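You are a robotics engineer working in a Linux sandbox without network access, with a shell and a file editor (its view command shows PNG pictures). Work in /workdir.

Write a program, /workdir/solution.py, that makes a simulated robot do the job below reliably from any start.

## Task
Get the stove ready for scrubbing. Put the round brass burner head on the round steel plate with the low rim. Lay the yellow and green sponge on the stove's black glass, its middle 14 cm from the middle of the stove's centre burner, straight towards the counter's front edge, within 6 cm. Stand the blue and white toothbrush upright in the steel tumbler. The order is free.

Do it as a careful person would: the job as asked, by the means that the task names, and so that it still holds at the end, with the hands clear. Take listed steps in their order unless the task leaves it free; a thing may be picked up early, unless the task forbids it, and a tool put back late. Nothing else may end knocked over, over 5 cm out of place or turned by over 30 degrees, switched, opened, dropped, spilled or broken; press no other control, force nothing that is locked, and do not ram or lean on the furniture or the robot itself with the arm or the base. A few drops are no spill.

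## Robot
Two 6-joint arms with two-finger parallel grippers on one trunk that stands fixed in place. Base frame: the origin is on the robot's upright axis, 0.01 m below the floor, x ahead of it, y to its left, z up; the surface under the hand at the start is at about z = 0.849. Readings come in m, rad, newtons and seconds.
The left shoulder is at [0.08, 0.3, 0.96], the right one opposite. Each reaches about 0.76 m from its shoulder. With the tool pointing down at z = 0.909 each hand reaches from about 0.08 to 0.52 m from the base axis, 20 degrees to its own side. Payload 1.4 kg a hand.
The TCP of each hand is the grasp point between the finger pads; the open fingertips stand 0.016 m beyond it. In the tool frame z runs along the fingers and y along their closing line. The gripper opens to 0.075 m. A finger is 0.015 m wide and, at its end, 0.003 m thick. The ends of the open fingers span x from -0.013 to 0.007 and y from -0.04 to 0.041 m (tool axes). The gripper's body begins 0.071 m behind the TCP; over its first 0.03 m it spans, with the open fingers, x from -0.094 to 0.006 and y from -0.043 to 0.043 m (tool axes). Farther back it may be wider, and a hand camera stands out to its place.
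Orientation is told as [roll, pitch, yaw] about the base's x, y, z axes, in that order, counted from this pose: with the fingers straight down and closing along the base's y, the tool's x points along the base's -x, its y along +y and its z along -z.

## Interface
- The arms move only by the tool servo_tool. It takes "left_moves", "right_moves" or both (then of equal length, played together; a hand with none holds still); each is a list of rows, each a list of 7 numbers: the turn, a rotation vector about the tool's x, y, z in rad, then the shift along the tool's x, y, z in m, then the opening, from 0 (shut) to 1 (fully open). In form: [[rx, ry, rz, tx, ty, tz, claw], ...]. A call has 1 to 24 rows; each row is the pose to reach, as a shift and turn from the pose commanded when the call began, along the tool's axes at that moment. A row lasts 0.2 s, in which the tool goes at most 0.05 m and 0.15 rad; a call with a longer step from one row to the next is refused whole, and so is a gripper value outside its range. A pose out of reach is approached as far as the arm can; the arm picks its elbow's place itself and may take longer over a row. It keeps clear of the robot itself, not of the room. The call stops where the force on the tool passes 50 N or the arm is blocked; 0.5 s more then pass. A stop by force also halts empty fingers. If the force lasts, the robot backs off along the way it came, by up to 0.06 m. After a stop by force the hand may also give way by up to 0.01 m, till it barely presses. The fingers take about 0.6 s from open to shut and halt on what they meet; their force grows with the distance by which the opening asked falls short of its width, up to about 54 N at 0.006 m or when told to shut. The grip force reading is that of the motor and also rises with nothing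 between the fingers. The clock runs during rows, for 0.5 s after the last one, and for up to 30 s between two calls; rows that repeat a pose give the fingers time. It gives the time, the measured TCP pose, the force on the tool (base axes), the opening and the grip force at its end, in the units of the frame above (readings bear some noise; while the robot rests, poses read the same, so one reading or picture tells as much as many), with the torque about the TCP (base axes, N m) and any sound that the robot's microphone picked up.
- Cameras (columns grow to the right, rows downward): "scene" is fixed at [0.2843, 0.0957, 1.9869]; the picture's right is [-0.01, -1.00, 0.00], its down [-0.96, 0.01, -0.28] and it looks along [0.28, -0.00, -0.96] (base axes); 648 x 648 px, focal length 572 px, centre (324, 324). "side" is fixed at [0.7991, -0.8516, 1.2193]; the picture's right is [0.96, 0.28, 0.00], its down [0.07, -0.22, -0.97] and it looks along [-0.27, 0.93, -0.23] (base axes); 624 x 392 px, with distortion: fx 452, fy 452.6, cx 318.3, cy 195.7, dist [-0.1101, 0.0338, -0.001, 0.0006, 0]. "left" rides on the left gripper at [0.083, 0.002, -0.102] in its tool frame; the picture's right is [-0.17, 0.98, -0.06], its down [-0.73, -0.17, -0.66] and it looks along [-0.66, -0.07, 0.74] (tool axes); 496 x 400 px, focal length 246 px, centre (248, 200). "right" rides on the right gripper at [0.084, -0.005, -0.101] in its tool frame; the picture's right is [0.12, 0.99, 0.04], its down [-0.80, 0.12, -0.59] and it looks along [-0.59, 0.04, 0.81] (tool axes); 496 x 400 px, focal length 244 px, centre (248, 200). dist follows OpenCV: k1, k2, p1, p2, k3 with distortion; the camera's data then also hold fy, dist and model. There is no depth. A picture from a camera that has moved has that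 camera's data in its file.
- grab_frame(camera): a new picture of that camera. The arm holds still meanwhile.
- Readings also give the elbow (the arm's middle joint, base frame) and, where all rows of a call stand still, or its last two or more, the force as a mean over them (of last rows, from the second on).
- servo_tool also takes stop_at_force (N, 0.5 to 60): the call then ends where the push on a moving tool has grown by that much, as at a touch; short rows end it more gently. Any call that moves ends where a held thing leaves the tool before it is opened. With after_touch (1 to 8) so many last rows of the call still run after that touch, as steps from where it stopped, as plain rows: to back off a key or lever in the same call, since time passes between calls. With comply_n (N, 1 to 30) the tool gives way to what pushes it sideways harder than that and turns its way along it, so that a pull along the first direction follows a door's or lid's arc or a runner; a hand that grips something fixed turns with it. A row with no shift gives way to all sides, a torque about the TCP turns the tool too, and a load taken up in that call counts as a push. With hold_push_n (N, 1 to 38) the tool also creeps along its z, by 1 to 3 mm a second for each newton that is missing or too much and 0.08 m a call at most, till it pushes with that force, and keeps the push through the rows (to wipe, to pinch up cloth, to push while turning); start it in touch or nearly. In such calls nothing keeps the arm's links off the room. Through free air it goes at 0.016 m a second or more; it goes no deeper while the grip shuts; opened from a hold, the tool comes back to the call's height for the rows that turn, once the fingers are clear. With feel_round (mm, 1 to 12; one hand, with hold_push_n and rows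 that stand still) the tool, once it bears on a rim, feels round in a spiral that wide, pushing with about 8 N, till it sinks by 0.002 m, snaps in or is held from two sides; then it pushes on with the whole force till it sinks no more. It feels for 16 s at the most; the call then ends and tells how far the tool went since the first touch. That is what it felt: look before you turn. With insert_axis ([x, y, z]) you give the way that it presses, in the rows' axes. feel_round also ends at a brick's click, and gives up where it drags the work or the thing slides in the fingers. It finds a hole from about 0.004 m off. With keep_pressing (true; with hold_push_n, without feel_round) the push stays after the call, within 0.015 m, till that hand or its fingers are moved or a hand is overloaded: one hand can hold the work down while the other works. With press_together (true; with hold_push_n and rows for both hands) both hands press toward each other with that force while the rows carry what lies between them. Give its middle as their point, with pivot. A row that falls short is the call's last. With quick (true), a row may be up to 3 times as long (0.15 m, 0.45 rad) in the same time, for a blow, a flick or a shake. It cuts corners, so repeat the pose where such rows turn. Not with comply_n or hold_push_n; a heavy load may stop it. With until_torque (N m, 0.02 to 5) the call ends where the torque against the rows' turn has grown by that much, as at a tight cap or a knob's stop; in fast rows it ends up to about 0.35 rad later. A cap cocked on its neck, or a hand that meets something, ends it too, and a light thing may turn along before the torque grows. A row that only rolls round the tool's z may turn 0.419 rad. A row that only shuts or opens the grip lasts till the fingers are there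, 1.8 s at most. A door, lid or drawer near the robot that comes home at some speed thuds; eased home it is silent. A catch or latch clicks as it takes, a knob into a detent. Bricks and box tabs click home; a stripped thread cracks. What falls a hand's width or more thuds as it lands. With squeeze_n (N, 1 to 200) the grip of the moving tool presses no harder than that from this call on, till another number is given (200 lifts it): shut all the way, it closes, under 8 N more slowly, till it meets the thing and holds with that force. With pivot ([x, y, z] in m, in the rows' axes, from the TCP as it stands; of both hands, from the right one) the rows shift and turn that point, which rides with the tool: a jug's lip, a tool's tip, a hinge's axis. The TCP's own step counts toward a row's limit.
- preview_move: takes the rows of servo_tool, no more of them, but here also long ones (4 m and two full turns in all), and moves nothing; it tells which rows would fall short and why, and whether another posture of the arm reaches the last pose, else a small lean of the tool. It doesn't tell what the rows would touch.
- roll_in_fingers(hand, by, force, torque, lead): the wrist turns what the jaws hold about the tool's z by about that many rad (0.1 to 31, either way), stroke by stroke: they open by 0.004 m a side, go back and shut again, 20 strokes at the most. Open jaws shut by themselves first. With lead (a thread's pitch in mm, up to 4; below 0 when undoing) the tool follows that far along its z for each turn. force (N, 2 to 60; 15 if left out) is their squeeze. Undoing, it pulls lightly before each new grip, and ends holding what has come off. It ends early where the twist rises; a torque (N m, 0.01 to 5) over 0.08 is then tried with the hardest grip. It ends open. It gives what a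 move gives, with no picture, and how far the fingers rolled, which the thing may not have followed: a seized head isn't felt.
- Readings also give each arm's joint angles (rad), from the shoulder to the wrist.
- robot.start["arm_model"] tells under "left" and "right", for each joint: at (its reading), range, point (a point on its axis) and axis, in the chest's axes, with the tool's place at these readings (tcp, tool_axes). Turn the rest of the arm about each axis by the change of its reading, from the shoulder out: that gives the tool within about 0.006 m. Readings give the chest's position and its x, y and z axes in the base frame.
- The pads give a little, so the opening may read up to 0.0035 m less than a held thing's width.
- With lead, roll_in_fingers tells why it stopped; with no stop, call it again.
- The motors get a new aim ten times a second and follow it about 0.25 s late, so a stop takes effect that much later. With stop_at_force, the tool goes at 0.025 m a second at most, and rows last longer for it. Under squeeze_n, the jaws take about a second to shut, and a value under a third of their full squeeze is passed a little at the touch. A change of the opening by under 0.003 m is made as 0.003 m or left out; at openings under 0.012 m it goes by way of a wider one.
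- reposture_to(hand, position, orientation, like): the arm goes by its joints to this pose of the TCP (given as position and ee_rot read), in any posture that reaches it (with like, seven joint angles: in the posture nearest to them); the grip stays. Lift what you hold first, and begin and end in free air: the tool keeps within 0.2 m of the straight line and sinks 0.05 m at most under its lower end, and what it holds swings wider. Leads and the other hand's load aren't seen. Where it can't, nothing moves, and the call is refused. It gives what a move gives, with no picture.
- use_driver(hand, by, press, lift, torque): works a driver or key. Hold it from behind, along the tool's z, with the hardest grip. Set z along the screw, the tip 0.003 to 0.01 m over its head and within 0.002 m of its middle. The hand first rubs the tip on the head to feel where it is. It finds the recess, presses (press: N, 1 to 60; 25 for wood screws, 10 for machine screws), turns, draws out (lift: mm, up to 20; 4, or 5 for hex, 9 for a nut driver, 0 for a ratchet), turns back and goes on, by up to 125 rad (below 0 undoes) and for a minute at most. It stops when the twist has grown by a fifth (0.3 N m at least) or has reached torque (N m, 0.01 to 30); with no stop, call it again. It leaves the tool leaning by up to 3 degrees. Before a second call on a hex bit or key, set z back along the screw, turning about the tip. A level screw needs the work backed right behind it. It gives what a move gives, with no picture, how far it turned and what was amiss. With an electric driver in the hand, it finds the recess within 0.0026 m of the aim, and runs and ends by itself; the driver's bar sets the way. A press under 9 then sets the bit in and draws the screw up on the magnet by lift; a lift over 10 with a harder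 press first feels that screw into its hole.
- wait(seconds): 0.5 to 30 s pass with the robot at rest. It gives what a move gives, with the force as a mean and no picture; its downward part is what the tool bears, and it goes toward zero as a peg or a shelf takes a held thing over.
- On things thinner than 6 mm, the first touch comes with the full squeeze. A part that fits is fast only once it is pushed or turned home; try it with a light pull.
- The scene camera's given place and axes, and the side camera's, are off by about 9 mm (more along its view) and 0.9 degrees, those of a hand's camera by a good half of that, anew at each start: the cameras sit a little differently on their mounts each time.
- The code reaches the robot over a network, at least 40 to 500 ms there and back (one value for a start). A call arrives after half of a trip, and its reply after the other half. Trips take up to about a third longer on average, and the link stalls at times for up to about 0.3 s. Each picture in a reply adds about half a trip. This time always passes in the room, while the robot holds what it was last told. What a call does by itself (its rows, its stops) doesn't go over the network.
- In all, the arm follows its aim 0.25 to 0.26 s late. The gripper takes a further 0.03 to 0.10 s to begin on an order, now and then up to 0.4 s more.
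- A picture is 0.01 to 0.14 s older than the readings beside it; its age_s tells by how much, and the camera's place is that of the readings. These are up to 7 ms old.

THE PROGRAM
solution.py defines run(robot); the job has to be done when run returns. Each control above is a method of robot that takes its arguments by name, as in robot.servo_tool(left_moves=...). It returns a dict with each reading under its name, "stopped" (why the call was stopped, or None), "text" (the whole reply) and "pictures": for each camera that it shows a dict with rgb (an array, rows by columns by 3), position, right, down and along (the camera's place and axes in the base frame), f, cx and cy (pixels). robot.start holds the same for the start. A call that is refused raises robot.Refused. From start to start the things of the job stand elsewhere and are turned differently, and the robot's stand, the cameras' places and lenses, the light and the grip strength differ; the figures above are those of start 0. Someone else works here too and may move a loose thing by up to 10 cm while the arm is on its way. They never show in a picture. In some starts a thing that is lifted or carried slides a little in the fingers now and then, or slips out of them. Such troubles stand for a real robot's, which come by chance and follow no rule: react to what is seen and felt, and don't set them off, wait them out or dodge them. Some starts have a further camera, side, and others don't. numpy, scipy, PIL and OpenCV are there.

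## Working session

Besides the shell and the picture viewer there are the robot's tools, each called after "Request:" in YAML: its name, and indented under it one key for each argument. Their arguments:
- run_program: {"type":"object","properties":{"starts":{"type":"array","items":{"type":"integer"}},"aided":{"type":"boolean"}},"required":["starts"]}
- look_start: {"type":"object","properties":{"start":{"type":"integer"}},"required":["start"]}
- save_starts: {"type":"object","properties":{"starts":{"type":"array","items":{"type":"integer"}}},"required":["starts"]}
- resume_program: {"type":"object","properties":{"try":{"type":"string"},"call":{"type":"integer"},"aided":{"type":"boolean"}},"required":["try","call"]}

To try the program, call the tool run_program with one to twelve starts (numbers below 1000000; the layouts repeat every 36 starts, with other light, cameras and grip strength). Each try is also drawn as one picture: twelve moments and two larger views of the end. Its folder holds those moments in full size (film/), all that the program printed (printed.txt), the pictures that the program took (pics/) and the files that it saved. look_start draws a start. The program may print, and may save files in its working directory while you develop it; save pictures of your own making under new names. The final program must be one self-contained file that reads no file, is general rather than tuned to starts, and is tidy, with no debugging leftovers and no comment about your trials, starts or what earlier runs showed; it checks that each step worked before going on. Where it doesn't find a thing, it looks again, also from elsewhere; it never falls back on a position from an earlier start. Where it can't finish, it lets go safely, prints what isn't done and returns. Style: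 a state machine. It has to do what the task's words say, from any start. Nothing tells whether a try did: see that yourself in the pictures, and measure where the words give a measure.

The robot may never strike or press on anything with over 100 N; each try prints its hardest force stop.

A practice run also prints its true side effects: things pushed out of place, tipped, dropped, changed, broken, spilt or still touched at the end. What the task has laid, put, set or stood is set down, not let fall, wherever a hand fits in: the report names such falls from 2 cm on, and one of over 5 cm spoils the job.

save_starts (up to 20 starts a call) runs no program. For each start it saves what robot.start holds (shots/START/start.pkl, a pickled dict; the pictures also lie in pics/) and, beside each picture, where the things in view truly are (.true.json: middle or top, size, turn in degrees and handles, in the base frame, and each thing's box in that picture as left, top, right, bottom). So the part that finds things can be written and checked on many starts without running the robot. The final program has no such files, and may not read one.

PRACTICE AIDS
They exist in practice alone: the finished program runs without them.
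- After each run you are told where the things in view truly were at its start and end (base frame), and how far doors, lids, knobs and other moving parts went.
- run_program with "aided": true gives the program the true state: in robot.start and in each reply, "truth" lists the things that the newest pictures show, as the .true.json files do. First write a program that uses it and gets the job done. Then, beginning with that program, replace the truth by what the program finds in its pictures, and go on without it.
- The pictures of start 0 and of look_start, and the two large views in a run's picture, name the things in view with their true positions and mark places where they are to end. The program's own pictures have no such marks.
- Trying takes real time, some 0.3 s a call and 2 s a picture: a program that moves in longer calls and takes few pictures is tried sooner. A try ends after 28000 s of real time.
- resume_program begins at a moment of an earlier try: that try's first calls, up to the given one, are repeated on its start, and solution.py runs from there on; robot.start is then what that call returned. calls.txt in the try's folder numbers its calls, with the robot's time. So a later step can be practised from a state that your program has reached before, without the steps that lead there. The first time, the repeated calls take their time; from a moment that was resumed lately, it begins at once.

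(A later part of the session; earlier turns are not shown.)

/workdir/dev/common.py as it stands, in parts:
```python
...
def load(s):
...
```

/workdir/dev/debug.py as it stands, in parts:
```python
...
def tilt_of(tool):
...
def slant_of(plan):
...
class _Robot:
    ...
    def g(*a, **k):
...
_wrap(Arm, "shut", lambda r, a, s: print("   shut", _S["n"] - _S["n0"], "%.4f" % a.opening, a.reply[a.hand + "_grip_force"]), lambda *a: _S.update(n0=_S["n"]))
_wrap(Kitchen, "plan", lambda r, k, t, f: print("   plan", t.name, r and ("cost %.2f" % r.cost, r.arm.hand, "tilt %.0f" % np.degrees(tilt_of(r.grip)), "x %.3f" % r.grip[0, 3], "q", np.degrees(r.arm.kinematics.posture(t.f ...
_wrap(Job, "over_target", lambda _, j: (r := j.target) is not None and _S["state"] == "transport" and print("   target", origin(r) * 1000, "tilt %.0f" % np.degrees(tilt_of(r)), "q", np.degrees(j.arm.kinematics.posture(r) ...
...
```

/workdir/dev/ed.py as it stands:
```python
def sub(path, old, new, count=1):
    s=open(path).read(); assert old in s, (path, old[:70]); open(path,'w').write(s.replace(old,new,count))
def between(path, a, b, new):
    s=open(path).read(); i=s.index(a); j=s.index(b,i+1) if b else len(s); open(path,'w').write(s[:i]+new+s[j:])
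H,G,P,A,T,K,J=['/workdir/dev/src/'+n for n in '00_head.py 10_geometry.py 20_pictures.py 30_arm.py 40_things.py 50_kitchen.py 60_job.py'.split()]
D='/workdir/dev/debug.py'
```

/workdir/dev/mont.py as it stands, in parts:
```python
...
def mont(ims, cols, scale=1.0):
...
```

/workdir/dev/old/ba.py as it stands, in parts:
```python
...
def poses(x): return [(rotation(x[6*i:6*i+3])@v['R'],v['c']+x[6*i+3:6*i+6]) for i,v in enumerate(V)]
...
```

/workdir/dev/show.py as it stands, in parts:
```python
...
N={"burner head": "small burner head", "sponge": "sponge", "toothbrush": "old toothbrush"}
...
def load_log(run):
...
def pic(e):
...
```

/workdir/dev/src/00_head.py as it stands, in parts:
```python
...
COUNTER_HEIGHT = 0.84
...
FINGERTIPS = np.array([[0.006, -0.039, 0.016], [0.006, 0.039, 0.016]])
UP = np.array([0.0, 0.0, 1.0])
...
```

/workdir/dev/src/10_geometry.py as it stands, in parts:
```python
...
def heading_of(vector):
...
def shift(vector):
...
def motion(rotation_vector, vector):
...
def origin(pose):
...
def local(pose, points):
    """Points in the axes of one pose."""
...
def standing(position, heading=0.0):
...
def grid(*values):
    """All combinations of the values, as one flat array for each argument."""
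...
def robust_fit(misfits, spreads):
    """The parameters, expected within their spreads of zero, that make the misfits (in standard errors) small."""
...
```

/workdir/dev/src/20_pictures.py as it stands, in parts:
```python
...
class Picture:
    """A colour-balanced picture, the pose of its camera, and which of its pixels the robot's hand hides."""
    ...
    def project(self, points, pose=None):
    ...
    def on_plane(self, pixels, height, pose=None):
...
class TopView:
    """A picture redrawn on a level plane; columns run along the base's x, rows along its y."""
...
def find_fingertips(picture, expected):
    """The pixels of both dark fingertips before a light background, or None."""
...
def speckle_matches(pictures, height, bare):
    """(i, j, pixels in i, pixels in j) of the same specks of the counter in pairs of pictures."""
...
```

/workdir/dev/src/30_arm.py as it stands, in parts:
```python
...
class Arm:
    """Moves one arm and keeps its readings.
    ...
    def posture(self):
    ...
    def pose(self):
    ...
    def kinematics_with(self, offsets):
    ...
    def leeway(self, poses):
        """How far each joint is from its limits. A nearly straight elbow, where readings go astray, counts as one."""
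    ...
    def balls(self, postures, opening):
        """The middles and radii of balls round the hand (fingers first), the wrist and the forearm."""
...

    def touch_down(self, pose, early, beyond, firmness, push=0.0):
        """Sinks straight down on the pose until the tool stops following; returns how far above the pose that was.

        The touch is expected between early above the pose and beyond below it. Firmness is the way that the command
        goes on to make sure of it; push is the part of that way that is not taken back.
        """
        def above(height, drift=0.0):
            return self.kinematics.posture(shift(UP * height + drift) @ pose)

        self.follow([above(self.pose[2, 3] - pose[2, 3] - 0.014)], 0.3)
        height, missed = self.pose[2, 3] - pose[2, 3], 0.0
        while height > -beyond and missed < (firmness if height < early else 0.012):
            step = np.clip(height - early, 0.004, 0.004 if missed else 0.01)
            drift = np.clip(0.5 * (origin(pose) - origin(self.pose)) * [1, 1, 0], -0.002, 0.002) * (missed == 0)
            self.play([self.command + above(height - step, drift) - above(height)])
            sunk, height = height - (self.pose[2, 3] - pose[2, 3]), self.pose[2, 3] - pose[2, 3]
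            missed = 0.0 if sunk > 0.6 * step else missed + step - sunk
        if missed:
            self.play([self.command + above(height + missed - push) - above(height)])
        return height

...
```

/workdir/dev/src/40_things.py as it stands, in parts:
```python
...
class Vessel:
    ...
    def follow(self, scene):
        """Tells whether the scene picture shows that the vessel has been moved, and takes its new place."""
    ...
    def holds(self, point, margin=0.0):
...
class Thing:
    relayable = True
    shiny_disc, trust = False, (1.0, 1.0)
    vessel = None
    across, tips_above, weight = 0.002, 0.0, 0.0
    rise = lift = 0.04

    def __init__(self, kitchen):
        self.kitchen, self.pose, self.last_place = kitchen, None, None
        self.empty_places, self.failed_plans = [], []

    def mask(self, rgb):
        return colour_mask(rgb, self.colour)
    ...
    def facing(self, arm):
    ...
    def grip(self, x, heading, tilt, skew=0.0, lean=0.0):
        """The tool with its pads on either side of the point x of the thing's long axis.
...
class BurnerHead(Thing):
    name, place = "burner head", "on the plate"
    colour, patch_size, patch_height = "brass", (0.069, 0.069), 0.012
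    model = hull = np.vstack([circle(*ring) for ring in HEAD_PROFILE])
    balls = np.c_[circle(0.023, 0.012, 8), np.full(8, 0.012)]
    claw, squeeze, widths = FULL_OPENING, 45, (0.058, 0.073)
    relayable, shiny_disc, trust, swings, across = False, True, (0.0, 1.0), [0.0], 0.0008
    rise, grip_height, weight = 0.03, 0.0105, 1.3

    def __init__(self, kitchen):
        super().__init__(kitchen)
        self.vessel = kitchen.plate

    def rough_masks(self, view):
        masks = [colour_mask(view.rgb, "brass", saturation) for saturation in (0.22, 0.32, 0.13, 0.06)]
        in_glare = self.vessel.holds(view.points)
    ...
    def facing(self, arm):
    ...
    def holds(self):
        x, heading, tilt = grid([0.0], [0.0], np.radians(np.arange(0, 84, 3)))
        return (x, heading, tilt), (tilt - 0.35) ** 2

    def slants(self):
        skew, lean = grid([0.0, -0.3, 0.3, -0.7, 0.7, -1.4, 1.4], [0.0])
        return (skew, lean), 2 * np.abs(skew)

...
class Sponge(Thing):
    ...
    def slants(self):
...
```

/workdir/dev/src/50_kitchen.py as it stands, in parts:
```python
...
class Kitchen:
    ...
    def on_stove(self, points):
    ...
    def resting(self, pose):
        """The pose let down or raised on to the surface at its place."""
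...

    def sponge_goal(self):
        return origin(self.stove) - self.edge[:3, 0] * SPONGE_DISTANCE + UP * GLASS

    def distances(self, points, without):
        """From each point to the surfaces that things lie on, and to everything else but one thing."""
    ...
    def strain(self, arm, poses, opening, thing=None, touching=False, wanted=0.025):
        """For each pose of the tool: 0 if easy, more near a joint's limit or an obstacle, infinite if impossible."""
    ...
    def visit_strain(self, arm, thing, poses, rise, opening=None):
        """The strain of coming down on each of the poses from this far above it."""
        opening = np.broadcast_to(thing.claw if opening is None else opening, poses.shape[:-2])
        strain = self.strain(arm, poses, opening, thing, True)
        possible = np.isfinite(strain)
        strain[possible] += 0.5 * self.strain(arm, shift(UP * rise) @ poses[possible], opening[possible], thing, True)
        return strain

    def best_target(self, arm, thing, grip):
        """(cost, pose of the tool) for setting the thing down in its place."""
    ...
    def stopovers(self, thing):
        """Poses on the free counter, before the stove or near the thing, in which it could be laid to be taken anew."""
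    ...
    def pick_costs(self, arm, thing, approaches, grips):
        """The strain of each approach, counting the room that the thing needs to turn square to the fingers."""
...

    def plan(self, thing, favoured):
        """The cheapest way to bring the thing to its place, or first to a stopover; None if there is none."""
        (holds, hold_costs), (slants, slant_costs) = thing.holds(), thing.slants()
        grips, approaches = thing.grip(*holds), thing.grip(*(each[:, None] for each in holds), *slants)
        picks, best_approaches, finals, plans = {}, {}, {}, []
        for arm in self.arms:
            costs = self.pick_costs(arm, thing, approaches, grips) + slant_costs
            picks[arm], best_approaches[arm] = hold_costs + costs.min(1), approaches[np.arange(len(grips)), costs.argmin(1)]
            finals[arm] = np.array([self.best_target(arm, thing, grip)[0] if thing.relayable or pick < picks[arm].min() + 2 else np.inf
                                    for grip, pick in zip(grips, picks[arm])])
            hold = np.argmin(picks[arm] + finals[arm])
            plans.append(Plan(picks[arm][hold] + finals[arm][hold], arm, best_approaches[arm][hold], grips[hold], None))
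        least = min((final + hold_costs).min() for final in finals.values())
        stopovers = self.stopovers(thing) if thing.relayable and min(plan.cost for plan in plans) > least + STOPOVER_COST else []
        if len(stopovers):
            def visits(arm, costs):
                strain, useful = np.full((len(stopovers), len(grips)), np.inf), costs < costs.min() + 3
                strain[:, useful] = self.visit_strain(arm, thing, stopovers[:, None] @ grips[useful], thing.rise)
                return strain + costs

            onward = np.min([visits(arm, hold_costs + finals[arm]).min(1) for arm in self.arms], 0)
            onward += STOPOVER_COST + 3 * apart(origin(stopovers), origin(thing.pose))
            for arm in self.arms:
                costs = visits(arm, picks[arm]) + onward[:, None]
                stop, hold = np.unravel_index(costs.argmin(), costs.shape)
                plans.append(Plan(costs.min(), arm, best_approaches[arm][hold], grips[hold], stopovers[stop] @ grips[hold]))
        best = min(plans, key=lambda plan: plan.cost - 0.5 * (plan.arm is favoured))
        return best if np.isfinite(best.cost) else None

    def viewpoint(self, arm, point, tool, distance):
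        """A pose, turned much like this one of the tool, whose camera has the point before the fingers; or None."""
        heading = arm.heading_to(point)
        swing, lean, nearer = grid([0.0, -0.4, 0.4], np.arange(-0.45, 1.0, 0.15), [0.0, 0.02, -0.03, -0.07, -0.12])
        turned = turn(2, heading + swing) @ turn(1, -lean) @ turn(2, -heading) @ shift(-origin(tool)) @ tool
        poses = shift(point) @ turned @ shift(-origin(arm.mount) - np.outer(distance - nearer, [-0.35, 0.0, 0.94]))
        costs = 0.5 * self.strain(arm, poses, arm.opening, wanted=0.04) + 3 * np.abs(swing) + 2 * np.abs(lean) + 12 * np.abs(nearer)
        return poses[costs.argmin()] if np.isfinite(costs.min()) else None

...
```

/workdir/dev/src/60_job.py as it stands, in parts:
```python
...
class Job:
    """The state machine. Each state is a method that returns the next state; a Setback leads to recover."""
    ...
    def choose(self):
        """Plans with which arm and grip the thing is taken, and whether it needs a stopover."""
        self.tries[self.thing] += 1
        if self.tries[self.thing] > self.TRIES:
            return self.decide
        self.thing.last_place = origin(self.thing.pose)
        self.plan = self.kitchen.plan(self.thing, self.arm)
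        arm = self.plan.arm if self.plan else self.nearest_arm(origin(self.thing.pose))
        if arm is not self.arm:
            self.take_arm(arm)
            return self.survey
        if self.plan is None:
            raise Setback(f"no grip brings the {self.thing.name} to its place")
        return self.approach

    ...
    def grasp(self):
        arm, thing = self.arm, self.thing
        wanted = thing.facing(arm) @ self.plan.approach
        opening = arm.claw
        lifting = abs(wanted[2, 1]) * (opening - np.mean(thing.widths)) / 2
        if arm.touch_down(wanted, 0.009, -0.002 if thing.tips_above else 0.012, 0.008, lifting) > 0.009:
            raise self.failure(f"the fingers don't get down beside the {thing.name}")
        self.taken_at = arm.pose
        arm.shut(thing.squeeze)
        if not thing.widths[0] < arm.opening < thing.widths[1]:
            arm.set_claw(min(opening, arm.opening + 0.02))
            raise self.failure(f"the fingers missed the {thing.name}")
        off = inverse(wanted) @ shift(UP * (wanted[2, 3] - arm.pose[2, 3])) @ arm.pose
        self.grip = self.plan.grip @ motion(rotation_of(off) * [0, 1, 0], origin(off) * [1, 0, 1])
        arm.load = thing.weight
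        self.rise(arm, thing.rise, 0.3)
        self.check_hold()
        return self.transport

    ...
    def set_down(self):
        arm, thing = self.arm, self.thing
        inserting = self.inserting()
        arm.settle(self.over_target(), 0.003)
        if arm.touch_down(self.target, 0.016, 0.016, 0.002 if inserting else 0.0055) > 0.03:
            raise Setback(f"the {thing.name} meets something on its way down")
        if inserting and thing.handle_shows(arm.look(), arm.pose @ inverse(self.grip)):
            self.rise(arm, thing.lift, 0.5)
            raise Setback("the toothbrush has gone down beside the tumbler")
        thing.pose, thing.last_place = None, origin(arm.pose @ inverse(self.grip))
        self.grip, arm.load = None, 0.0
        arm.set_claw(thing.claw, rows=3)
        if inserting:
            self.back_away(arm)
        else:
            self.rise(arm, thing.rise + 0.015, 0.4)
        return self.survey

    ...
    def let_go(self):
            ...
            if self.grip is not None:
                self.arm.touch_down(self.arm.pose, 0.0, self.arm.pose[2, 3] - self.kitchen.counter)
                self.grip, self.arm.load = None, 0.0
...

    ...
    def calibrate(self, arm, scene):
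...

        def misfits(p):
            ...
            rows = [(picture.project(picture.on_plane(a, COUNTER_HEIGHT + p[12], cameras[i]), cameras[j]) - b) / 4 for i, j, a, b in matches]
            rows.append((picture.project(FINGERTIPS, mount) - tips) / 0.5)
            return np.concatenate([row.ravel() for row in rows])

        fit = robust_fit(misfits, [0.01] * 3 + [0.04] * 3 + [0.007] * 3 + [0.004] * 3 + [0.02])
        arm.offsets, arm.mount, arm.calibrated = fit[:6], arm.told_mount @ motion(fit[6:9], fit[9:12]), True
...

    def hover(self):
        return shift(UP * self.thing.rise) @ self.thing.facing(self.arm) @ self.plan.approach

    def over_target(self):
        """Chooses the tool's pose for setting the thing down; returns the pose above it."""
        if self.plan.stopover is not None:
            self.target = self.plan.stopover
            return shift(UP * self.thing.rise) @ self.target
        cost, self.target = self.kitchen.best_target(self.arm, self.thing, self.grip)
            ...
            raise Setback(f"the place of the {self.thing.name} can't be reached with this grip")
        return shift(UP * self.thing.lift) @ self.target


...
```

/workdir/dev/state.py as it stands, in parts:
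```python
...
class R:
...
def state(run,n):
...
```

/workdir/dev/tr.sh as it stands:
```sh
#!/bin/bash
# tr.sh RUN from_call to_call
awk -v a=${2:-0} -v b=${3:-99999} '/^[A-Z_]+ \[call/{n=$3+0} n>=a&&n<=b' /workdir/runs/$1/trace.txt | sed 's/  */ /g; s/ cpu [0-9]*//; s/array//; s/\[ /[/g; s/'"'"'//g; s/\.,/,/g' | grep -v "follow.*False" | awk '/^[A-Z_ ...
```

View /workdir/dev/m1.png

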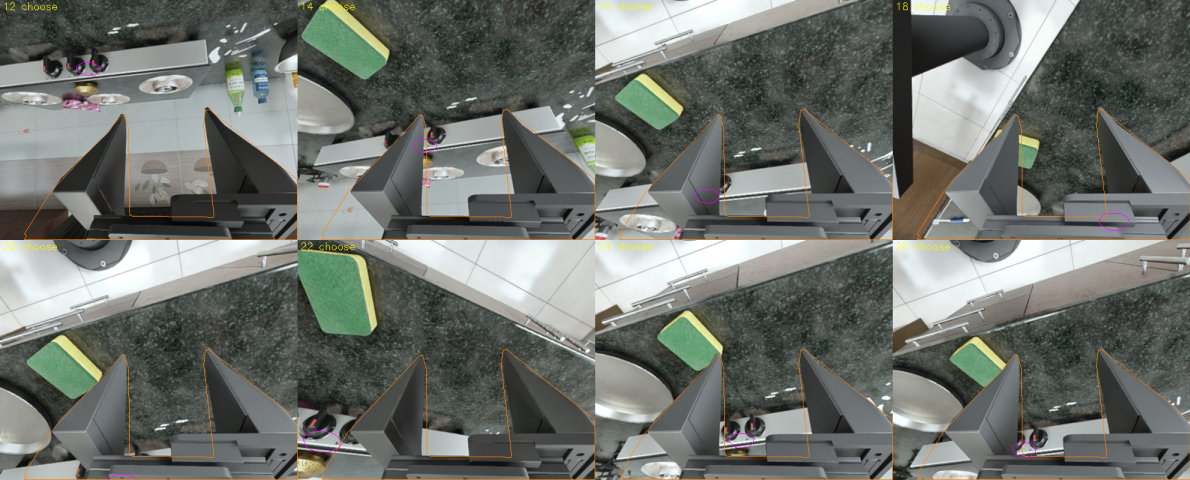

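```bash
cd /workdir/dev && python3 - <<'E'
from ed import *
between(P,"    for left, top in np.round(expected).astype(int) - 32:","        light, dark",'''    for left, top in np.round(expected).astype(int) - [42, 28]:
        window = cv2.GaussianBlur(picture.grey, (0, 0), 0.7)[max(top, 0):top + 72, max(left, 0):left + 84]
''')
E
cat > a.py <<'E'
from state import *
S=pickle.load(open('tips.pkl','rb')); C={}
for key,es in sorted(S.items()):
    r=R(); r.start=pickle.load(open(f'/workdir/shots/{key[0]}/start.pkl','rb')); j=Job(r); a=j.arms[key[1]=='right']; k=j.kitchen; es=es[:8]
    e=es[0]; k.counter,k.stove,k.edge,k.plate.place,k.tumbler.place=[e[x] for x in ('counter','stove','edge','plate','tumbler')]
    ps=[pic(e) for e in es]; ex=ps[0].project(FINGERTIPS,a.mount); t=find_fingertips(ps[0],ex)
    if t is None: print(key,None); continue
    if abs(t-ex).max()>22: print(key,(t-ex).ravel())
    C[key]=dict(tips=t,m=speckle_matches(ps[1:],k.counter,k.bare),readings=np.array([a.nominal.posture(e['tool']) for e in es[1:]]),z=e['truth']['gas stove']['foot_top_z'][0],f=e['f'],c=e['c'])
pickle.dump(C,open('calc.pkl','wb'))
E
python3 a.py
cat > cal5.py <<'E'
from state import *
np.set_printoptions(formatter={'float':lambda v:'%.1f'%v})
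C=pickle.load(open('calc.pkl','rb'))
def fit(key,rep,sig,spreads):
    c=C[key]; r=R(); r.start=pickle.load(open(f'/workdir/shots/{key[0]}/start.pkl','rb')); arm=Arm(r,key[1])
    picture=Picture(dict(rgb=np.zeros((4,4,3)),f=c['f'],cx=c['c'][0],cy=c['c'][1]),np.eye(4))
    def misfits(p):
        mount = arm.told_mount @ motion(p[6:9], p[9:12])
        cameras = arm.kinematics_with(p[:6]).pose(c['readings'] + p[:6]) @ mount
        rows = [(picture.project(picture.on_plane(a, COUNTER_HEIGHT + p[12], cameras[i]), cameras[j]) - b) / 4 for i, j, a, b in c['m']]
        rows+=[(picture.project(FINGERTIPS, mount) - c['tips']) / sig]*rep
        return np.concatenate([row.ravel() for row in rows])
    p=robust_fit(misfits,spreads); res=misfits(p)
    return np.r_[1000*(COUNTER_HEIGHT+p[12]-c['z']),np.abs(res[-4:]).max()*sig,4*np.median(np.abs(res[:-4*rep])),np.degrees(p[1:9]),p[9:12]*1000]
for name,rep,sig,sp in eval(sys.argv[1]):
    X=np.array([fit(k,rep,sig,sp) for k in C]); print(name,'\n mean',X.mean(0),'\n sd',X.std(0),'\n worst',[(list(C)[i],X[i,:3]) for i in np.argsort(-np.abs(X[:,0]-X[:,0].mean()))[:4]])
E
(python3 cal5.py "[('old',1,.5,[.01]*3+[.04]*3+[.007]*3+[.004]*3+[.02]),('rep',16,2,[.01]*3+[.04]*3+[.007]*3+[.004,.004,.008]+[.02])]" > o0.txt &  python3 cal5.py "[('rep1',16,1,[.01]*3+[.04]*3+[.007]*3+[.004,.004,.008]+[.02]),('rep2',16,1.5,[.01]*3+[.04]*3+[.005]*3+[.003,.003,.008]+[.02])]" > o1.txt; wait; cat o0.txt o1.txt)
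```

```text
('17', 'right') [ 9.483 -2.8   26.188 -1.057]
('18', 'right') [-34.113   3.823  -7.336   5.538]
('29', 'left') [-22.518  -0.591  -8.277  -2.059]
old 
 mean [-3.3 3.3 0.5 -0.0 0.2 0.6 0.4 0.1 0.3 -0.1 -0.1 1.3 -1.3 -0.4] 
 sd [3.0 1.2 0.1 0.4 0.2 2.2 1.4 2.1 0.2 0.3 0.2 2.8 3.9 6.4] 
 worst [(('10', 'left'), array([10.7, 2.7, 0.5])), (('27', 'left'), array([-14.1, 8.5, 0.4])), (('2', 'left'), array([3.2, 3.2, 0.6])), (('9', 'left'), array([-6.2, 3.0, 0.6]))]
rep 
 mean [-3.2 1.0 0.6 -0.1 0.2 0.9 0.4 0.1 0.4 -0.0 -0.0 0.7 -1.0 1.2] 
 sd [2.8 0.3 0.1 0.4 0.3 2.1 1.4 2.1 0.2 0.3 0.3 2.8 4.0 6.7] 
 worst [(('10', 'left'), array([11.3, 1.0, 0.6])), (('2', 'left'), array([3.4, 0.8, 0.6])), (('27', 'left'), array([-8.6, 2.3, 0.6])), (('22', 'left'), array([-6.7, 1.3, 0.6]))]
rep1 
 mean [-3.2 0.3 0.7 -0.2 0.2 1.0 0.4 0.1 0.4 -0.0 0.0 0.7 -0.9 2.2] 
 sd [2.8 0.1 0.1 0.4 0.3 2.1 1.4 2.1 0.2 0.3 0.3 2.8 4.0 6.6] 
 worst [(('10', 'left'), array([11.2, 0.3, 0.7])), (('2', 'left'), array([3.4, 0.3, 0.7])), (('27', 'left'), array([-8.6, 0.6, 0.8])), (('22', 'left'), array([-7.0, 0.4, 0.7]))]
rep2 
 mean [-2.9 0.7 0.7 -0.2 0.2 1.0 0.4 0.1 0.3 -0.0 0.0 0.7 -1.2 1.7] 
 sd [2.8 0.2 0.1 0.4 0.3 2.1 1.4 2.1 0.2 0.3 0.2 2.8 3.9 6.6] 
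 worst [(('10', 'left'), array([11.6, 0.6, 0.7])), (('2', 'left'), array([3.3, 0.5, 0.6])), (('27', 'left'), array([-8.2, 1.5, 0.7])), (('6', 'left'), array([-6.3, 0.6, 0.7]))]
```

```bash
cd /workdir/dev && python3 - <<'E'
from ed import *
sub(J,"            rows.append((picture.project(FINGERTIPS, mount) - tips) / 0.5)\n","            rows += [(picture.project(FINGERTIPS, mount) - tips) / 1.7] * len(matches)\n")
sub(J,"[0.007] * 3 + [0.004] * 3 + [0.02])","[0.007] * 3 + [0.004, 0.004, 0.008, 0.02])")
# slanted way over the stove
sub(K,"    def sponge_goal(self):",'''    def way_up(self, arm, poses):
        """The way on which the tool leaves each pose; over the stove, at the end of the arm's reach, it slants back."""
        return UP - (origin(poses) - arm.kinematics.base) * [0.4, 0.4, 0] * self.on_stove(origin(poses))[..., None]

    def raised(self, arm, poses, height):
        return shift(self.way_up(arm, poses) * height) @ poses

    def sponge_goal(self):''')
sub(K,"self.strain(arm, shift(UP * rise) @ poses[possible], opening","self.strain(arm, self.raised(arm, poses[possible], rise), opening")
sub(K,"np.arange(-0.45, 1.0, 0.15), [0.0, 0.02","np.arange(-0.6, 1.0, 0.15), [0.0, 0.02")
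sub(K,"        return poses[costs.argmin()] if np.isfinite(costs.min()) else None","        costs += 100 * np.maximum(point[2] + 0.06 - (poses @ arm.mount)[:, 2, 3], 0)\n        return poses[costs.argmin()] if np.isfinite(costs.min()) else None")
sub(K,"    def plan(self, thing, favoured):","    def plan(self, thing, favoured, favour):")
sub(K,"plan.cost - 0.5 * (plan.arm is favoured)","plan.cost - favour * (plan.arm is favoured)")
sub(J,"self.kitchen.plan(self.thing, self.arm)","self.kitchen.plan(self.thing, self.arm, 0.5 * self.tries[self.thing])")
sub(D,'lambda r, k, t, f: print("   plan"','lambda r, k, t, *f: print("   plan"')
between(A,"    def touch_down(","        self.follow([above(",'''    def touch_down(self, pose, way_up, early, beyond, firmness, push=0.0):
        """Sinks on the pose until the tool stops following; returns how far above the pose that was.

        The touch is expected between early above the pose and beyond below it. Firmness is the way that the command
        goes on to make sure of it; push is the part of that way that is not taken back.
        """
        def above(height, drift=0.0):
            return self.kinematics.posture(shift(way_up * height + drift) @ pose)

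''')
sub(A,"0.5 * (origin(pose) - origin(self.pose)) * [1, 1, 0], -0.002","0.5 * (origin(pose) + way_up * height - origin(self.pose)), -0.002")
sub(J,"arm.touch_down(wanted, 0.009,","arm.touch_down(wanted, self.kitchen.way_up(arm, wanted), 0.009,")
sub(J,"arm.touch_down(self.target, 0.016,","arm.touch_down(self.target, self.kitchen.way_up(arm, self.target), 0.016,")
sub(J,"self.arm.touch_down(self.arm.pose, 0.0, self.arm.pose[2, 3] - self.kitchen.counter)","self.arm.touch_down(self.arm.pose, UP, 0.0, self.arm.pose[2, 3] - self.kitchen.counter, 0.006)")
between(J,"    def hover(self):","    def over_target",'''    def hover(self):
        """The pose for the last aim: just above the grip, or as much higher as the camera needs to see the thing."""
        wanted = self.thing.facing(self.arm) @ self.plan.approach
        camera_height = (self.plan.approach @ self.arm.mount)[2, 3]
        return self.kitchen.raised(self.arm, wanted, max(self.thing.rise, 0.025 - camera_height))

''')
sub(J,"return shift(UP * self.thing.rise) @ self.target","return self.kitchen.raised(self.arm, self.target, self.thing.rise)")
sub(J,"return shift(UP * self.thing.lift) @ self.target","return self.kitchen.raised(self.arm, self.target, self.thing.lift)")
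between(T,"        x, heading, tilt = grid([0.0], [0.0], np.radians(np.arange(0, 84, 3)))","    def slants",'''        x, heading, tilt = grid([0.0, -0.005], [0.0], np.radians(np.arange(0, 88, 3)))
        return (x, heading, tilt), (tilt - 0.35) ** 2 + (x < 0) * np.where(tilt > 1.1, 0.8, np.inf)

''')
E
cat slips.py; for r in 018_start20 018_start21 018_start22 018_start23; do echo == $r; W=210 ./tr.sh $r | grep -B2 "slipped" | cut -c1-420; done
```

```text
"""slips.py RUNS: the calls before each loss"""
from pl import *
N={"burner head": "small burner head", "sponge": "sponge", "toothbrush": "old toothbrush"}
np.set_printoptions(formatter={'float':lambda v:'%.0f'%v})
for run in sys.argv[1:]:
    run=run.split('/')[-1]; P=plays(run)
    for i,p in enumerate(P):
        if p['held'] and p['opening']<.002 and P[i-1]['opening']>.002:
            print(run,p['thing'])
            for q in P[i-4:i+1]:
                tool=Kinematics(q['true_base']).pose(q['reading']+q['offsets']); t=q['truth'][N[p['thing']]]
                print('  ',q['n'],q['state'][:3],q['rows'],origin(tool)*1000,'t%.0f'%np.degrees(tilt_of(tool)),'o%.1f g%.0f'%(q['opening']*1000,q['grip']),np.array(t['centre'])*1000,t.get('tilt'))
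== 018_start20
== 018_start21
== 018_start22
== 018_start23
```

```bash
cd /workdir/dev && python3 slips.py 018_start20 018_start21 018_start22 018_start23; for r in 018_start20 018_start21 018_start22 018_start23; do echo == $r; grep -h -i -B1 "Setback" ../runs/$r/trace.txt | head -6 | cut -c1-260; done; ls ../runs/018_start22
```

```text
018_start20 burner head
   47 gra 1 [748 461 952] t70 o75.0 g0 [744 460 951] 0
   48 gra 1 [749 461 951] t71 o75.0 g0 [744 460 951] 0
   49 gra 1 [748 460 951] t70 o75.0 g0 [744 460 951] 0
   50 gra 3 [748 460 951] t70 o67.8 g40 [744 460 952] 0
   52 rec 6 [751 461 991] t71 o0.0 g4 [746 461 951] 0
018_start21 burner head
   44 gra 1 [703 381 964] t55 o75.1 g0 [701 376 960] 0
   45 gra 1 [699 381 965] t54 o75.1 g0 [701 376 960] 0
   46 gra 3 [697 380 965] t54 o67.9 g41 [699 378 960] 0
   47 gra 5 [698 380 999] t54 o67.9 g40 [700 377 995] 0
   49 rec 6 [623 296 1019] t53 o0.0 g0 [560 333 875] 41
018_start22 toothbrush
   211 gra 3 [549 -386 857] t10 o7.0 g35 [512 -390 845] 13
   212 gra 1 [549 -386 857] t10 o14.0 g0 [512 -390 844] 11
   213 gra 3 [549 -385 857] t10 o7.3 g9 [512 -389 844] 12
   214 gra 6 [548 -386 887] t10 o7.3 g8 [510 -388 874] 12
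   216 rec 6 [592 -345 1094] t69 o0.0 g14 [651 -343 844] 11
018_start23 burner head
   48 gra 1 [735 206 957] t62 o74.9 g0 [731 207 952] 0
   49 gra 1 [730 207 959] t61 o74.9 g0 [731 207 952] 0
   50 gra 3 [729 207 959] t60 o67.4 g40 [729 208 953] 1
   51 gra 5 [728 207 988] t59 o67.4 g41 [728 208 981] 1
   53 rec 6 [650 142 999] t58 o0.0 g0 [518 213 861] 21
018_start23 toothbrush
   165 gra 3 [365 -199 856] t0 o7.9 g31 [364 -234 849] 0
   166 gra 1 [363 -199 856] t0 o14.9 g0 [364 -234 849] 0
   167 gra 3 [365 -199 856] t1 o8.2 g5 [364 -234 849] 0
   168 gra 5 [362 -195 885] t0 o8.2 g5 [362 -232 878] 1
   170 rec 6 [433 -195 1007] t23 o0.0 g0 [424 -169 866] 19
== 018_start20
   !call 51 servo_tool stopped in row 5 (left hand): the held thing left the tool; the commanded pose is now the measured one ['stopped in row 5 (left hand): the held thing left the tool; the commanded pose is now the measured one']
Setback: the left arm stopped short (stopped in row 5 (left hand): the held thing left the tool; the commanded pose is now the measured one)
== 018_start21
   !call 48 servo_tool stopped in row 7 (left hand): the held thing left the tool; the commanded pose is now the measured one ['stopped in row 7 (left hand): the held thing left the tool; the commanded pose is now the measured one']
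Setback: the left arm stopped short (stopped in row 7 (left hand): the held thing left the tool; the commanded pose is now the measured one)
--
   aim False misfit 2.81 scale 1.003 err [19.8 -5.8 -1.4] tilt 41/0
Setback: the burner head is not where it was seen
== 018_start22
   shut 1 0.0000 33.4
Setback: the fingers missed the toothbrush
--
   shut 1 0.0000 7.1
Setback: the fingers missed the toothbrush
--
== 018_start23
   !call 52 servo_tool stopped in row 6 (left hand): the held thing left the tool; the commanded pose is now the measured one ['stopped in row 6 (left hand): the held thing left the tool; the commanded pose is now the measured one']
Setback: the left arm stopped short (stopped in row 6 (left hand): the held thing left the tool; the commanded pose is now the measured one)
--
   !call 169 servo_tool stopped in row 11 (right hand): the held thing left the tool; the commanded pose is now the measured one ['stopped in row 11 (right hand): the held thing left the tool; the commanded pose is now the measured one']
Setback: the right arm stopped short (stopped in row 11 (right hand): the held thing left the tool; the commanded pose is now the measured one)
calls.txt
film
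film.png
log.pkl
pics
plays.pkl
printed.txt
solution.py
trace.txt
```

```bash
cd /workdir/dev && cat > a.py <<'E'
from state import *
ims=[]
for run,n in (('018_start22',217),('018_start23',171),('018_start21',50),('018_start23',54),('018_start28',60),('018_start22',150)):
    e=next(e for e in load_log(run) if e['n']>=n and e['cam']=='scene'); p=pic(e)
    t=e['truth'][N[e['thing']]]; v=TopView(p,t['centre'][2],np.array(t['centre']),.22,.001); im=v.rgb.astype(np.uint8)[::-1,:,::-1].copy()
    cv2.putText(im,'%s %d'%(run,e['n']),(4,16),0,.55,(0,255,255),1); ims.append(im); print(run,t['centre'],t['yaw'],e['tumbler'])
cv2.imwrite('m1.png',mont(ims,3,.9))
E
python3 a.py;  W=230 ./tr.sh 018_start22 135 216 | grep -v "^SURV" | cut -c1-300 | head -24
```

```text
018_start22 [0.651, -0.343, 0.844] 22.0 [ 0.512 -0.323  0.832]
018_start23 [0.424, -0.169, 0.866] 76.0 [ 0.49  -0.248  0.838]
018_start21 [0.56, 0.333, 0.875] 40.0 [ 0.533 -0.093  0.845]
018_start23 [0.518, 0.213, 0.861] -22.0 [ 0.49  -0.25   0.836]
018_start28 [0.675, 0.526, 0.95] -86.0 [ 0.464 -0.036  0.837]
018_start22 [0.512, -0.399, 0.844] 13.0 [ 0.514 -0.323  0.832]

CHOOS 138: plan toothbrush (cost 6.80, right, tilt 10, x 0.033, q, ([-13, 60, 43, 68, -7, -14.]), skew -11 lean 5, stop, None);
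APPRO 138: sight True [0.5 0.5] [0.79, 0.31]; aim True misfit 0.40 scale 0.998 err [3.8 -1.2 -5.3] yaw -1;
CHOOS 144: plan toothbrush (cost 9.53, right, tilt 10, x 0.033, q, ([-12, 60, 45, 66, -4, 2.]), skew -26 lean 5, stop, None);
APPRO 144: aim True misfit 0.33 scale 1.003 err [4.6 0.5 -4.7] yaw -0;
ALIGN 148: settle 0 miss [2.2 -0.7 2.3]; aim True misfit 0.37 scale 1.001 err [6.1 2.1 -4.5] yaw -2;
GRASP 151: touch 5.7 miss [1. -0.9 8.6] z: 864.5/0 857.9/-0 856.1/1 855.9/3 855.6/4 858.6/-2; shut 1 0.0000 33.4;Setback: the fingers missed the toothbrush;
RECOV 159:
SEARC 162: found plate [0.3 -2.5] tumbler [0.5 0.5] | burner DONE err [-0.5 -2.7 -4.6] | sponge DONE err [2.6 -2.9 -3.1] | toothb err [1.2 -3.6 -3.1] yaw 1; found plate [0.3 -2.5] tumbler [-2. 0.2] | burner DONE err [-0.5 -2.7 -4.6] | sponge DONE err [2.6 -2.9 -3.1] | toothb err [1.2 -3.6 -3.1] yaw 
CHOOS 165: plan toothbrush (cost 9.07, right, tilt 10, x 0.033, q, ([-13, 59, 46, 66, -5, -0.]), skew -26 lean 5, stop, None);
APPRO 165: sight True [-0.8 0.2] [0.78, 0.27]; aim True misfit 0.31 scale 0.997 err [2.6 -1.8 -3.7] yaw -0;
ALIGN 171: settle 0 miss [1.5 -1. 1.9]; aim True misfit 0.22 scale 1.000 err [5.9 2.3 -3.5] yaw -0; settle 1 miss [-1.4 -0.2 2.9]; aim True misfit 0.23 scale 1.003 err [5.3 2.3 -2.6] yaw -1;
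GRASP 176: touch 3.6 miss [-0.2 -0.5 6.2] z: 870.1/2 858.1/1 855.8/0 855.3/2 855.3/4 857.8/-0; shut 1 0.0000 7.1;Setback: the fingers missed the toothbrush;
RECOV 184:
SEARC 187: found plate [0.3 -2.5] tumbler [-0.8 0.2] | burner DONE err [-0.5 -2.7 -4.6] | sponge DONE err [2.8 -3. -3.1] | toothb err [1.1 -3.5 -3.1] yaw -1 tilt 11/0; found plate [0.3 -2.5] tumbler [-2.3 0.1] | burner DONE err [-0.5 -2.7 -4.6] | sponge DONE err [2.8 -3. -3.1] | toothb err [1.1 -3.5
CHOOS 190: plan toothbrush (cost 18.73, right, tilt 10, x 0.033, q, ([-12, 57, 50, 63, -2, 12.]), skew -40 lean 5, stop, None);
APPRO 190: sight True [-1.1 0.1] [0.84, 0.31]; aim True misfit 0.31 scale 0.999 err [2.2 -0.7 -3.2] yaw -1 tilt 11/0;
CHOOS 196: plan toothbrush (cost 22.37, right, tilt 10, x 0.033, q, ([-15, 61, 42, 68, -17, -4.]), skew -26 lean 16, stop, None);
APPRO 196: aim True misfit 0.36 scale 0.989 err [2.9 0.7 -5.2] yaw -1 tilt 11/0;
ALIGN 200: settle 1 miss [0.6 -1.3 1.9]; aim True misfit 0.31 scale 0.999 err [6.1 2.2 -5.4] yaw -3 tilt 11/0;
GRASP 204: touch 6.4 miss [0.5 -1.7 6.2] z: 872.7/0 859.8/2 859.4/1 859.6/4 859.5/5 859.5/-1; shut 3 0.0073 8.7;
TRANS 214: target [531.6 -323.9 963.4] tilt 89 q [-3. 15. 143. -67. -0. -0.] room 0.018; !call 215 servo_tool stopped in row 17 (right hand): the held thing left the tool; the commanded pose is now the measured one [heard: thud, stopped in row 17 (right hand): the held thing left the tool; the comma
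RECOV 215: ~moved old toothbrush [0.649, -0.339, 0.845] [0.651, -0.343, 0.844] call 216;
```

View /workdir/dev/m1.png

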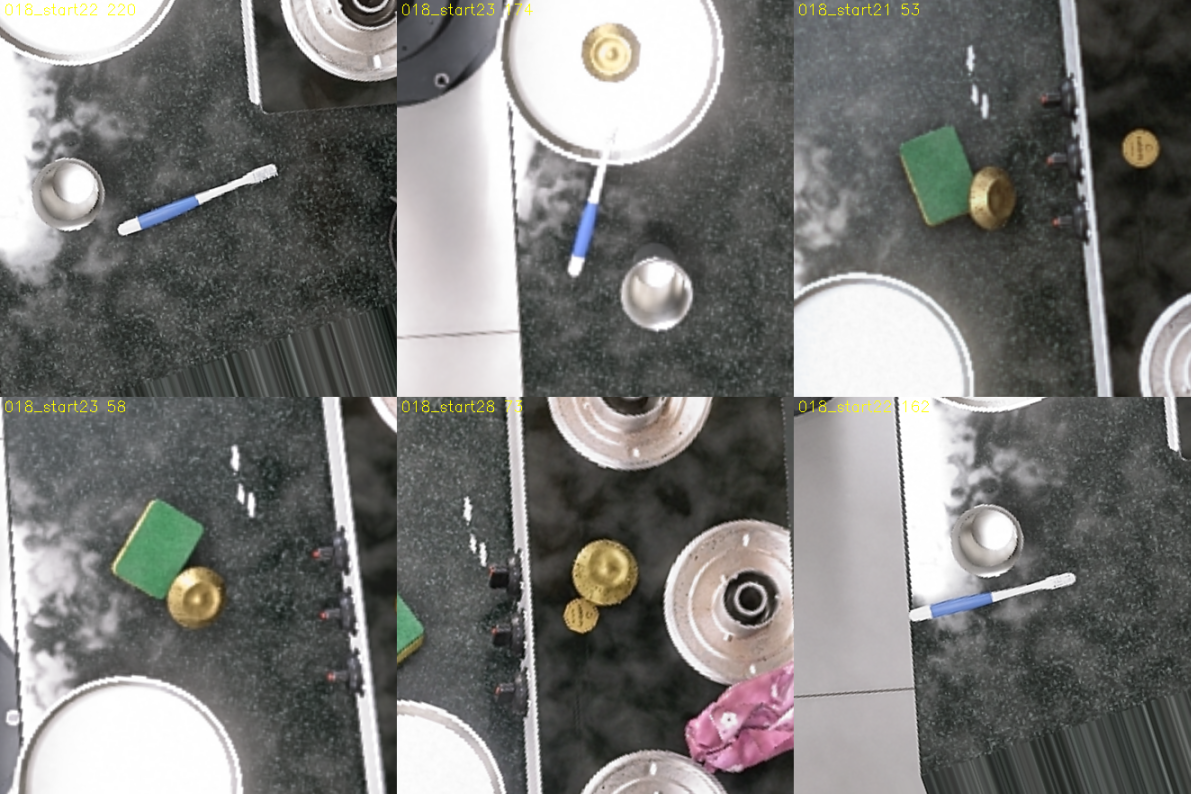

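```bash
cd /workdir/dev && python3 - <<'E'
from ed import *
sub(J,"0.012, 0.008, lifting) > 0.009","0.012, 0.008, thing.push + lifting) > 0.009")
sub(T,"    across, tips_above, weight = 0.002, 0.0, 0.0","    across, tips_above, weight, push = 0.002, 0.0, 0.0, 0.003")
sub(T,"    rise, grip_height, weight = 0.03, 0.0105, 1.3","    rise, grip_height, weight, push = 0.03, 0.0105, 1.3, 0.006")
E
W=330 ./tr.sh 018_start22 216 240 | cut -c1-400 | head -8; cat > a.py <<'E'
from state import *
import time
j=state('018_start22',220); k=j.kitchen; t=k.brush; t.pose=k.resting(standing([.651,-.343,0],np.radians(22)))
t0=time.time(); p=k.plan(t,j.arms[1],.5); print(time.time()-t0, p and (p.cost,p.arm.hand,np.degrees(tilt_of(p.grip)),p.grip[0,3],slant_of(p),p.stopover is not None and origin(p.stopover)), len(k.stopovers(t)))
E
python3 a.py
```

```text
SURVE 218: found plate [0.3 -2.5] tumbler [-1.1 0.1] | burner DONE err [-0.5 -2.7 -4.6] | sponge DONE err [2.8 -3. -3.1] | toothb err [1.4 -2.8 -3.1] yaw -1 tilt 11/0;
SEARC 220: found plate [0.3 -2.5] tumbler [-1.1 0.1] | burner DONE err [-0.5 -2.7 -4.6] | sponge DONE err [2.8 -3. -3.1] | toothb err [1.4 -2.8 -3.1] yaw -1 tilt 11/0; found plate [0.3 -2.5] tumbler [-0. -0.4] | burner DONE err [-0.5 -2.7 -4.6] | sponge DONE err [2.8 -3. -3.1] | toothb err [1.4 -2.8 -3.1] yaw -1 tilt 11/0;
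CHOOS 223: plan toothbrush None;Setback: no grip brings the toothbrush to its place;
RECOV 223:
SURVE 224: found plate [0.3 -2.5] tumbler [-0. -0.4] | burner DONE err [-0.5 -2.7 -4.6] | sponge DONE err [2.8 -2.9 -3.1] | toothb err [1.2 -2.3 -3.1] yaw -1 tilt 11/0;
SEARC 226: found plate [0.3 -2.5] tumbler [-0. -0.4] | burner DONE err [-0.5 -2.7 -4.6] | sponge DONE err [2.8 -2.9 -3.1] | toothb err [1.2 -2.3 -3.1] yaw -1 tilt 11/0; found plate [0.3 -2.5] tumbler [0.7 1.9] | burner DONE err [-0.5 -2.7 -4.6] | sponge DONE err [2.8 -2.9 -3.1] | toothb err [1.2 -2.3 -3.1] yaw -1 tilt 11/0;
CHOOS 229: plan toothbrush None;Setback: no grip brings the toothbrush to its place;
0.2971189022064209 None 212
```

```bash
cd /workdir/dev && cat >> a.py <<'E'
a=j.arms[1]; (holds,hc),(sl,sc)=t.holds(),t.slants(); g,ap=t.grip(*holds),t.grip(*(e[:,None] for e in holds),*sl)
c=k.pick_costs(a,t,ap,g); print(np.isfinite(c).sum())
for x in(-.055,-.075):
  for tilt in(10,15,20,25,30,38,45):
    for skew in (0,.3):
        p=t.pose@t.grip(np.array(x),np.array(0.),np.radians(np.array(tilt)),np.array(skew)); q=a.kinematics.posture(p); m,r=a.balls(q,.03); s,o=k.distances(m,t)
        print(x,tilt,skew,np.degrees(q).round(),'lee %.2f'%a.leeway(p).min(),'room %.3f %.3f'%((s-r)[18:].min(),(o-r).min()),(o-r).argmin()-18)
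E
python3 a.py
```

```text
0.28171777725219727 None 212
145
-0.055 10 0 [ -6.  76.  14.  82.  -5. -28.] lee -0.27 room 0.080 -0.006 2
-0.055 10 0.3 [ -6.  76.  14.  83.  -7. -45.] lee -0.27 room 0.080 -0.009 2
-0.055 15 0 [ -7.  75.  14.  78.  -7. -28.] lee -0.27 room 0.082 0.006 2
-0.055 15 0.3 [ -7.  75.  14.  81. -11. -45.] lee -0.27 room 0.081 0.001 2
-0.055 20 0 [ -8.  61.  41.  60. -10. -28.] lee 0.21 room 0.073 0.005 2
-0.055 20 0.3 [ -8.  66.  32.  68. -15. -46.] lee 0.04 room 0.073 0.006 2
-0.055 25 0 [ -9.  54.  56.  48. -12. -28.] lee 0.46 room 0.062 -0.001 2
-0.055 25 0.3 [-10.  59.  47.  57. -19. -46.] lee 0.31 room 0.062 0.003 2
-0.055 30 0 [-10.  49.  66.  38. -15. -28.] lee 0.65 room 0.050 -0.007 2
-0.055 30 0.3 [-11.  54.  57.  49. -23. -46.] lee 0.48 room 0.050 0.001 2
-0.055 38 0 [-11.  43.  80.  24. -20. -27.] lee 0.89 room 0.030 -0.014 2
-0.055 38 0.3 [-13.  48.  69.  37. -29. -46.] lee 0.70 room 0.030 0.001 2
-0.055 45 0 [-12.  40.  90.  11. -24. -26.] lee 1.06 room 0.012 -0.016 2
-0.055 45 0.3 [-15.  45.  78.  26. -35. -44.] lee 0.86 room 0.012 0.004 2
-0.075 10 0 [ -7.  75.  14.  82.  -5. -29.] lee -0.27 room 0.085 -0.002 2
-0.075 10 0.3 [ -7.  75.  14.  84.  -7. -46.] lee -0.27 room 0.085 -0.004 2
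-0.075 15 0 [ -8.  63.  38.  66.  -7. -29.] lee 0.16 room 0.083 -0.001 2
-0.075 15 0.3 [ -8.  65.  34.  71. -11. -46.] lee 0.08 room 0.083 -0.000 2
-0.075 20 0 [ -9.  55.  54.  54. -10. -29.] lee 0.43 room 0.073 -0.005 2
-0.075 20 0.3 [ -9.  58.  48.  61. -15. -47.] lee 0.32 room 0.073 -0.002 2
-0.075 25 0 [-10.  49.  65.  44. -13. -29.] lee 0.62 room 0.062 -0.009 2
-0.075 25 0.3 [-11.  53.  58.  53. -19. -47.] lee 0.49 room 0.062 -0.002 2
-0.075 30 0 [-11.  45.  74.  35. -16. -29.] lee 0.78 room 0.050 -0.012 2
-0.075 30 0.3 [-12.  49.  65.  45. -23. -47.] lee 0.63 room 0.050 -0.002 2
-0.075 38 0 [-12.  40.  86.  21. -20. -28.] lee 0.99 room 0.030 -0.016 2
-0.075 38 0.3 [-14.  45.  76.  34. -30. -47.] lee 0.82 room 0.030 0.001 -12
-0.075 45 0 [-14.  36.  95.   9. -24. -27.] lee 1.11 room 0.012 -0.013 2
-0.075 45 0.3 [-16.  42.  84.  25. -36. -46.] lee 0.91 room 0.012 0.000 -12
```

```bash
cd /workdir/dev && head -5 a.py > a2.py && cat >> a2.py <<'E'
pk=hc+(c+sc).min(1)
for i in np.argsort(pk)[:6]:
    st=k.stopovers(t); print('x %.3f h %.0f t %.0f'%(holds[0][i],np.degrees(holds[1][i]),np.degrees(holds[2][i])),pk[i].round(1),[e[(c+sc)[i].argmin()] for e in sl],k.best_target(a,t,g[i])[0], k.visit_strain(a,t,st@g[i],t.rise).min())
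print(min(k.best_target(a,t,x)[0] for x in g))
E
python3 a2.py
```

```text
0.28063035011291504 None 212Traceback (most recent call last):
  File "/workdir/dev/a2.py", line 6, in <module>
    pk=hc+(c+sc).min(1)
           ^
NameError: name 'c' is not defined. Did you mean: 'C'?
```

```bash
cd /workdir/dev && (head -6 a.py; tail -4 a2.py) > a3.py; python3 a3.py; rm a2.py a3.py
```

```text
0.28468775749206543 None 212
145
x 0.015 h 0 t 38 1.1 [np.float64(0.0), np.float64(0.0)] inf 0.0
x -0.015 h 0 t 30 1.7 [np.float64(0.0), np.float64(0.0)] inf 0.0
x 0.015 h 0 t 45 2.6 [np.float64(0.0), np.float64(0.0)] inf 1.3288192691246583
x -0.015 h 0 t 38 3.0 [np.float64(0.2), np.float64(0.0)] inf 0.0
x 0.035 h 0 t 45 3.3 [np.float64(0.0), np.float64(0.0)] inf 1.3288192691246583
x 0.035 h 0 t 38 3.4 [np.float64(0.0), np.float64(-0.08)] inf 0.0
0.002227608838955465
```

```bash
cd /workdir/dev && head -6 a.py > a2.py && cat >> a2.py <<'E'
pk=hc+(c+sc).min(1); st=k.stopovers(t)
put=(k.visit_strain(a,t,st[:,None]@g,t.rise)+pk).min(1)
for b in j.arms:
    fin=hc+np.array([k.best_target(b,t,x)[0] for x in g]); on=(k.visit_strain(b,t,st[:,None]@g,t.rise)+fin).min(1)
    print(b.hand,fin.min(),[(local(k.edge,origin(st[i]))[:2].round(2),round(np.degrees(heading_of(st[i][:3,0]))),on[i].round(1),put[i].round(1)) for i in np.argsort(on)[:6]],(on+put).min())
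print(local(k.edge,np.array([k.plate.place,k.tumbler.place,a.kinematics.base,j.arms[0].kinematics.base,origin(t.pose),origin(k.stove)])), np.degrees(heading_of(k.edge[:3,0])))
E
python3 a2.py | sed 's/np.float64//g; s/array//g'; rm a2.py
```

```text
0.28019237518310547 None 212
145
left inf [(([0.08, 0.1 ]), 94, (inf), (inf)), (([0.08, 0.1 ]), -86, (inf), (inf)), (([0.08, 0.14]), 94, (inf), (inf)), (([0.08, 0.14]), -86, (inf), (inf)), (([0.08, 0.18]), 94, (inf), (inf)), (([0.08, 0.18]), -86, (inf), (inf))] inf
right 0.6022276088389555 [(([ 0.16, -0.5 ]), -116, (0.9), (inf)), (([ 0.12, -0.58]), -146, (2.0), (inf)), (([ 0.12, -0.54]), -146, (3.5), (inf)), (([ 0.12, -0.58]), 154, (3.5), (inf)), (([ 0.16, -0.58]), -176, (3.5), (inf)), (([ 0.16, -0.54]), -146, (3.5), (inf))] inf
[[ 0.116 -0.173  0.   ]
 [ 0.102 -0.428  0.   ]
 [-0.348 -0.376  0.128]
 [-0.309  0.223  0.128]
 [ 0.239 -0.457  0.   ]
 [ 0.532 -0.     0.   ]] 3.724451697170891
```

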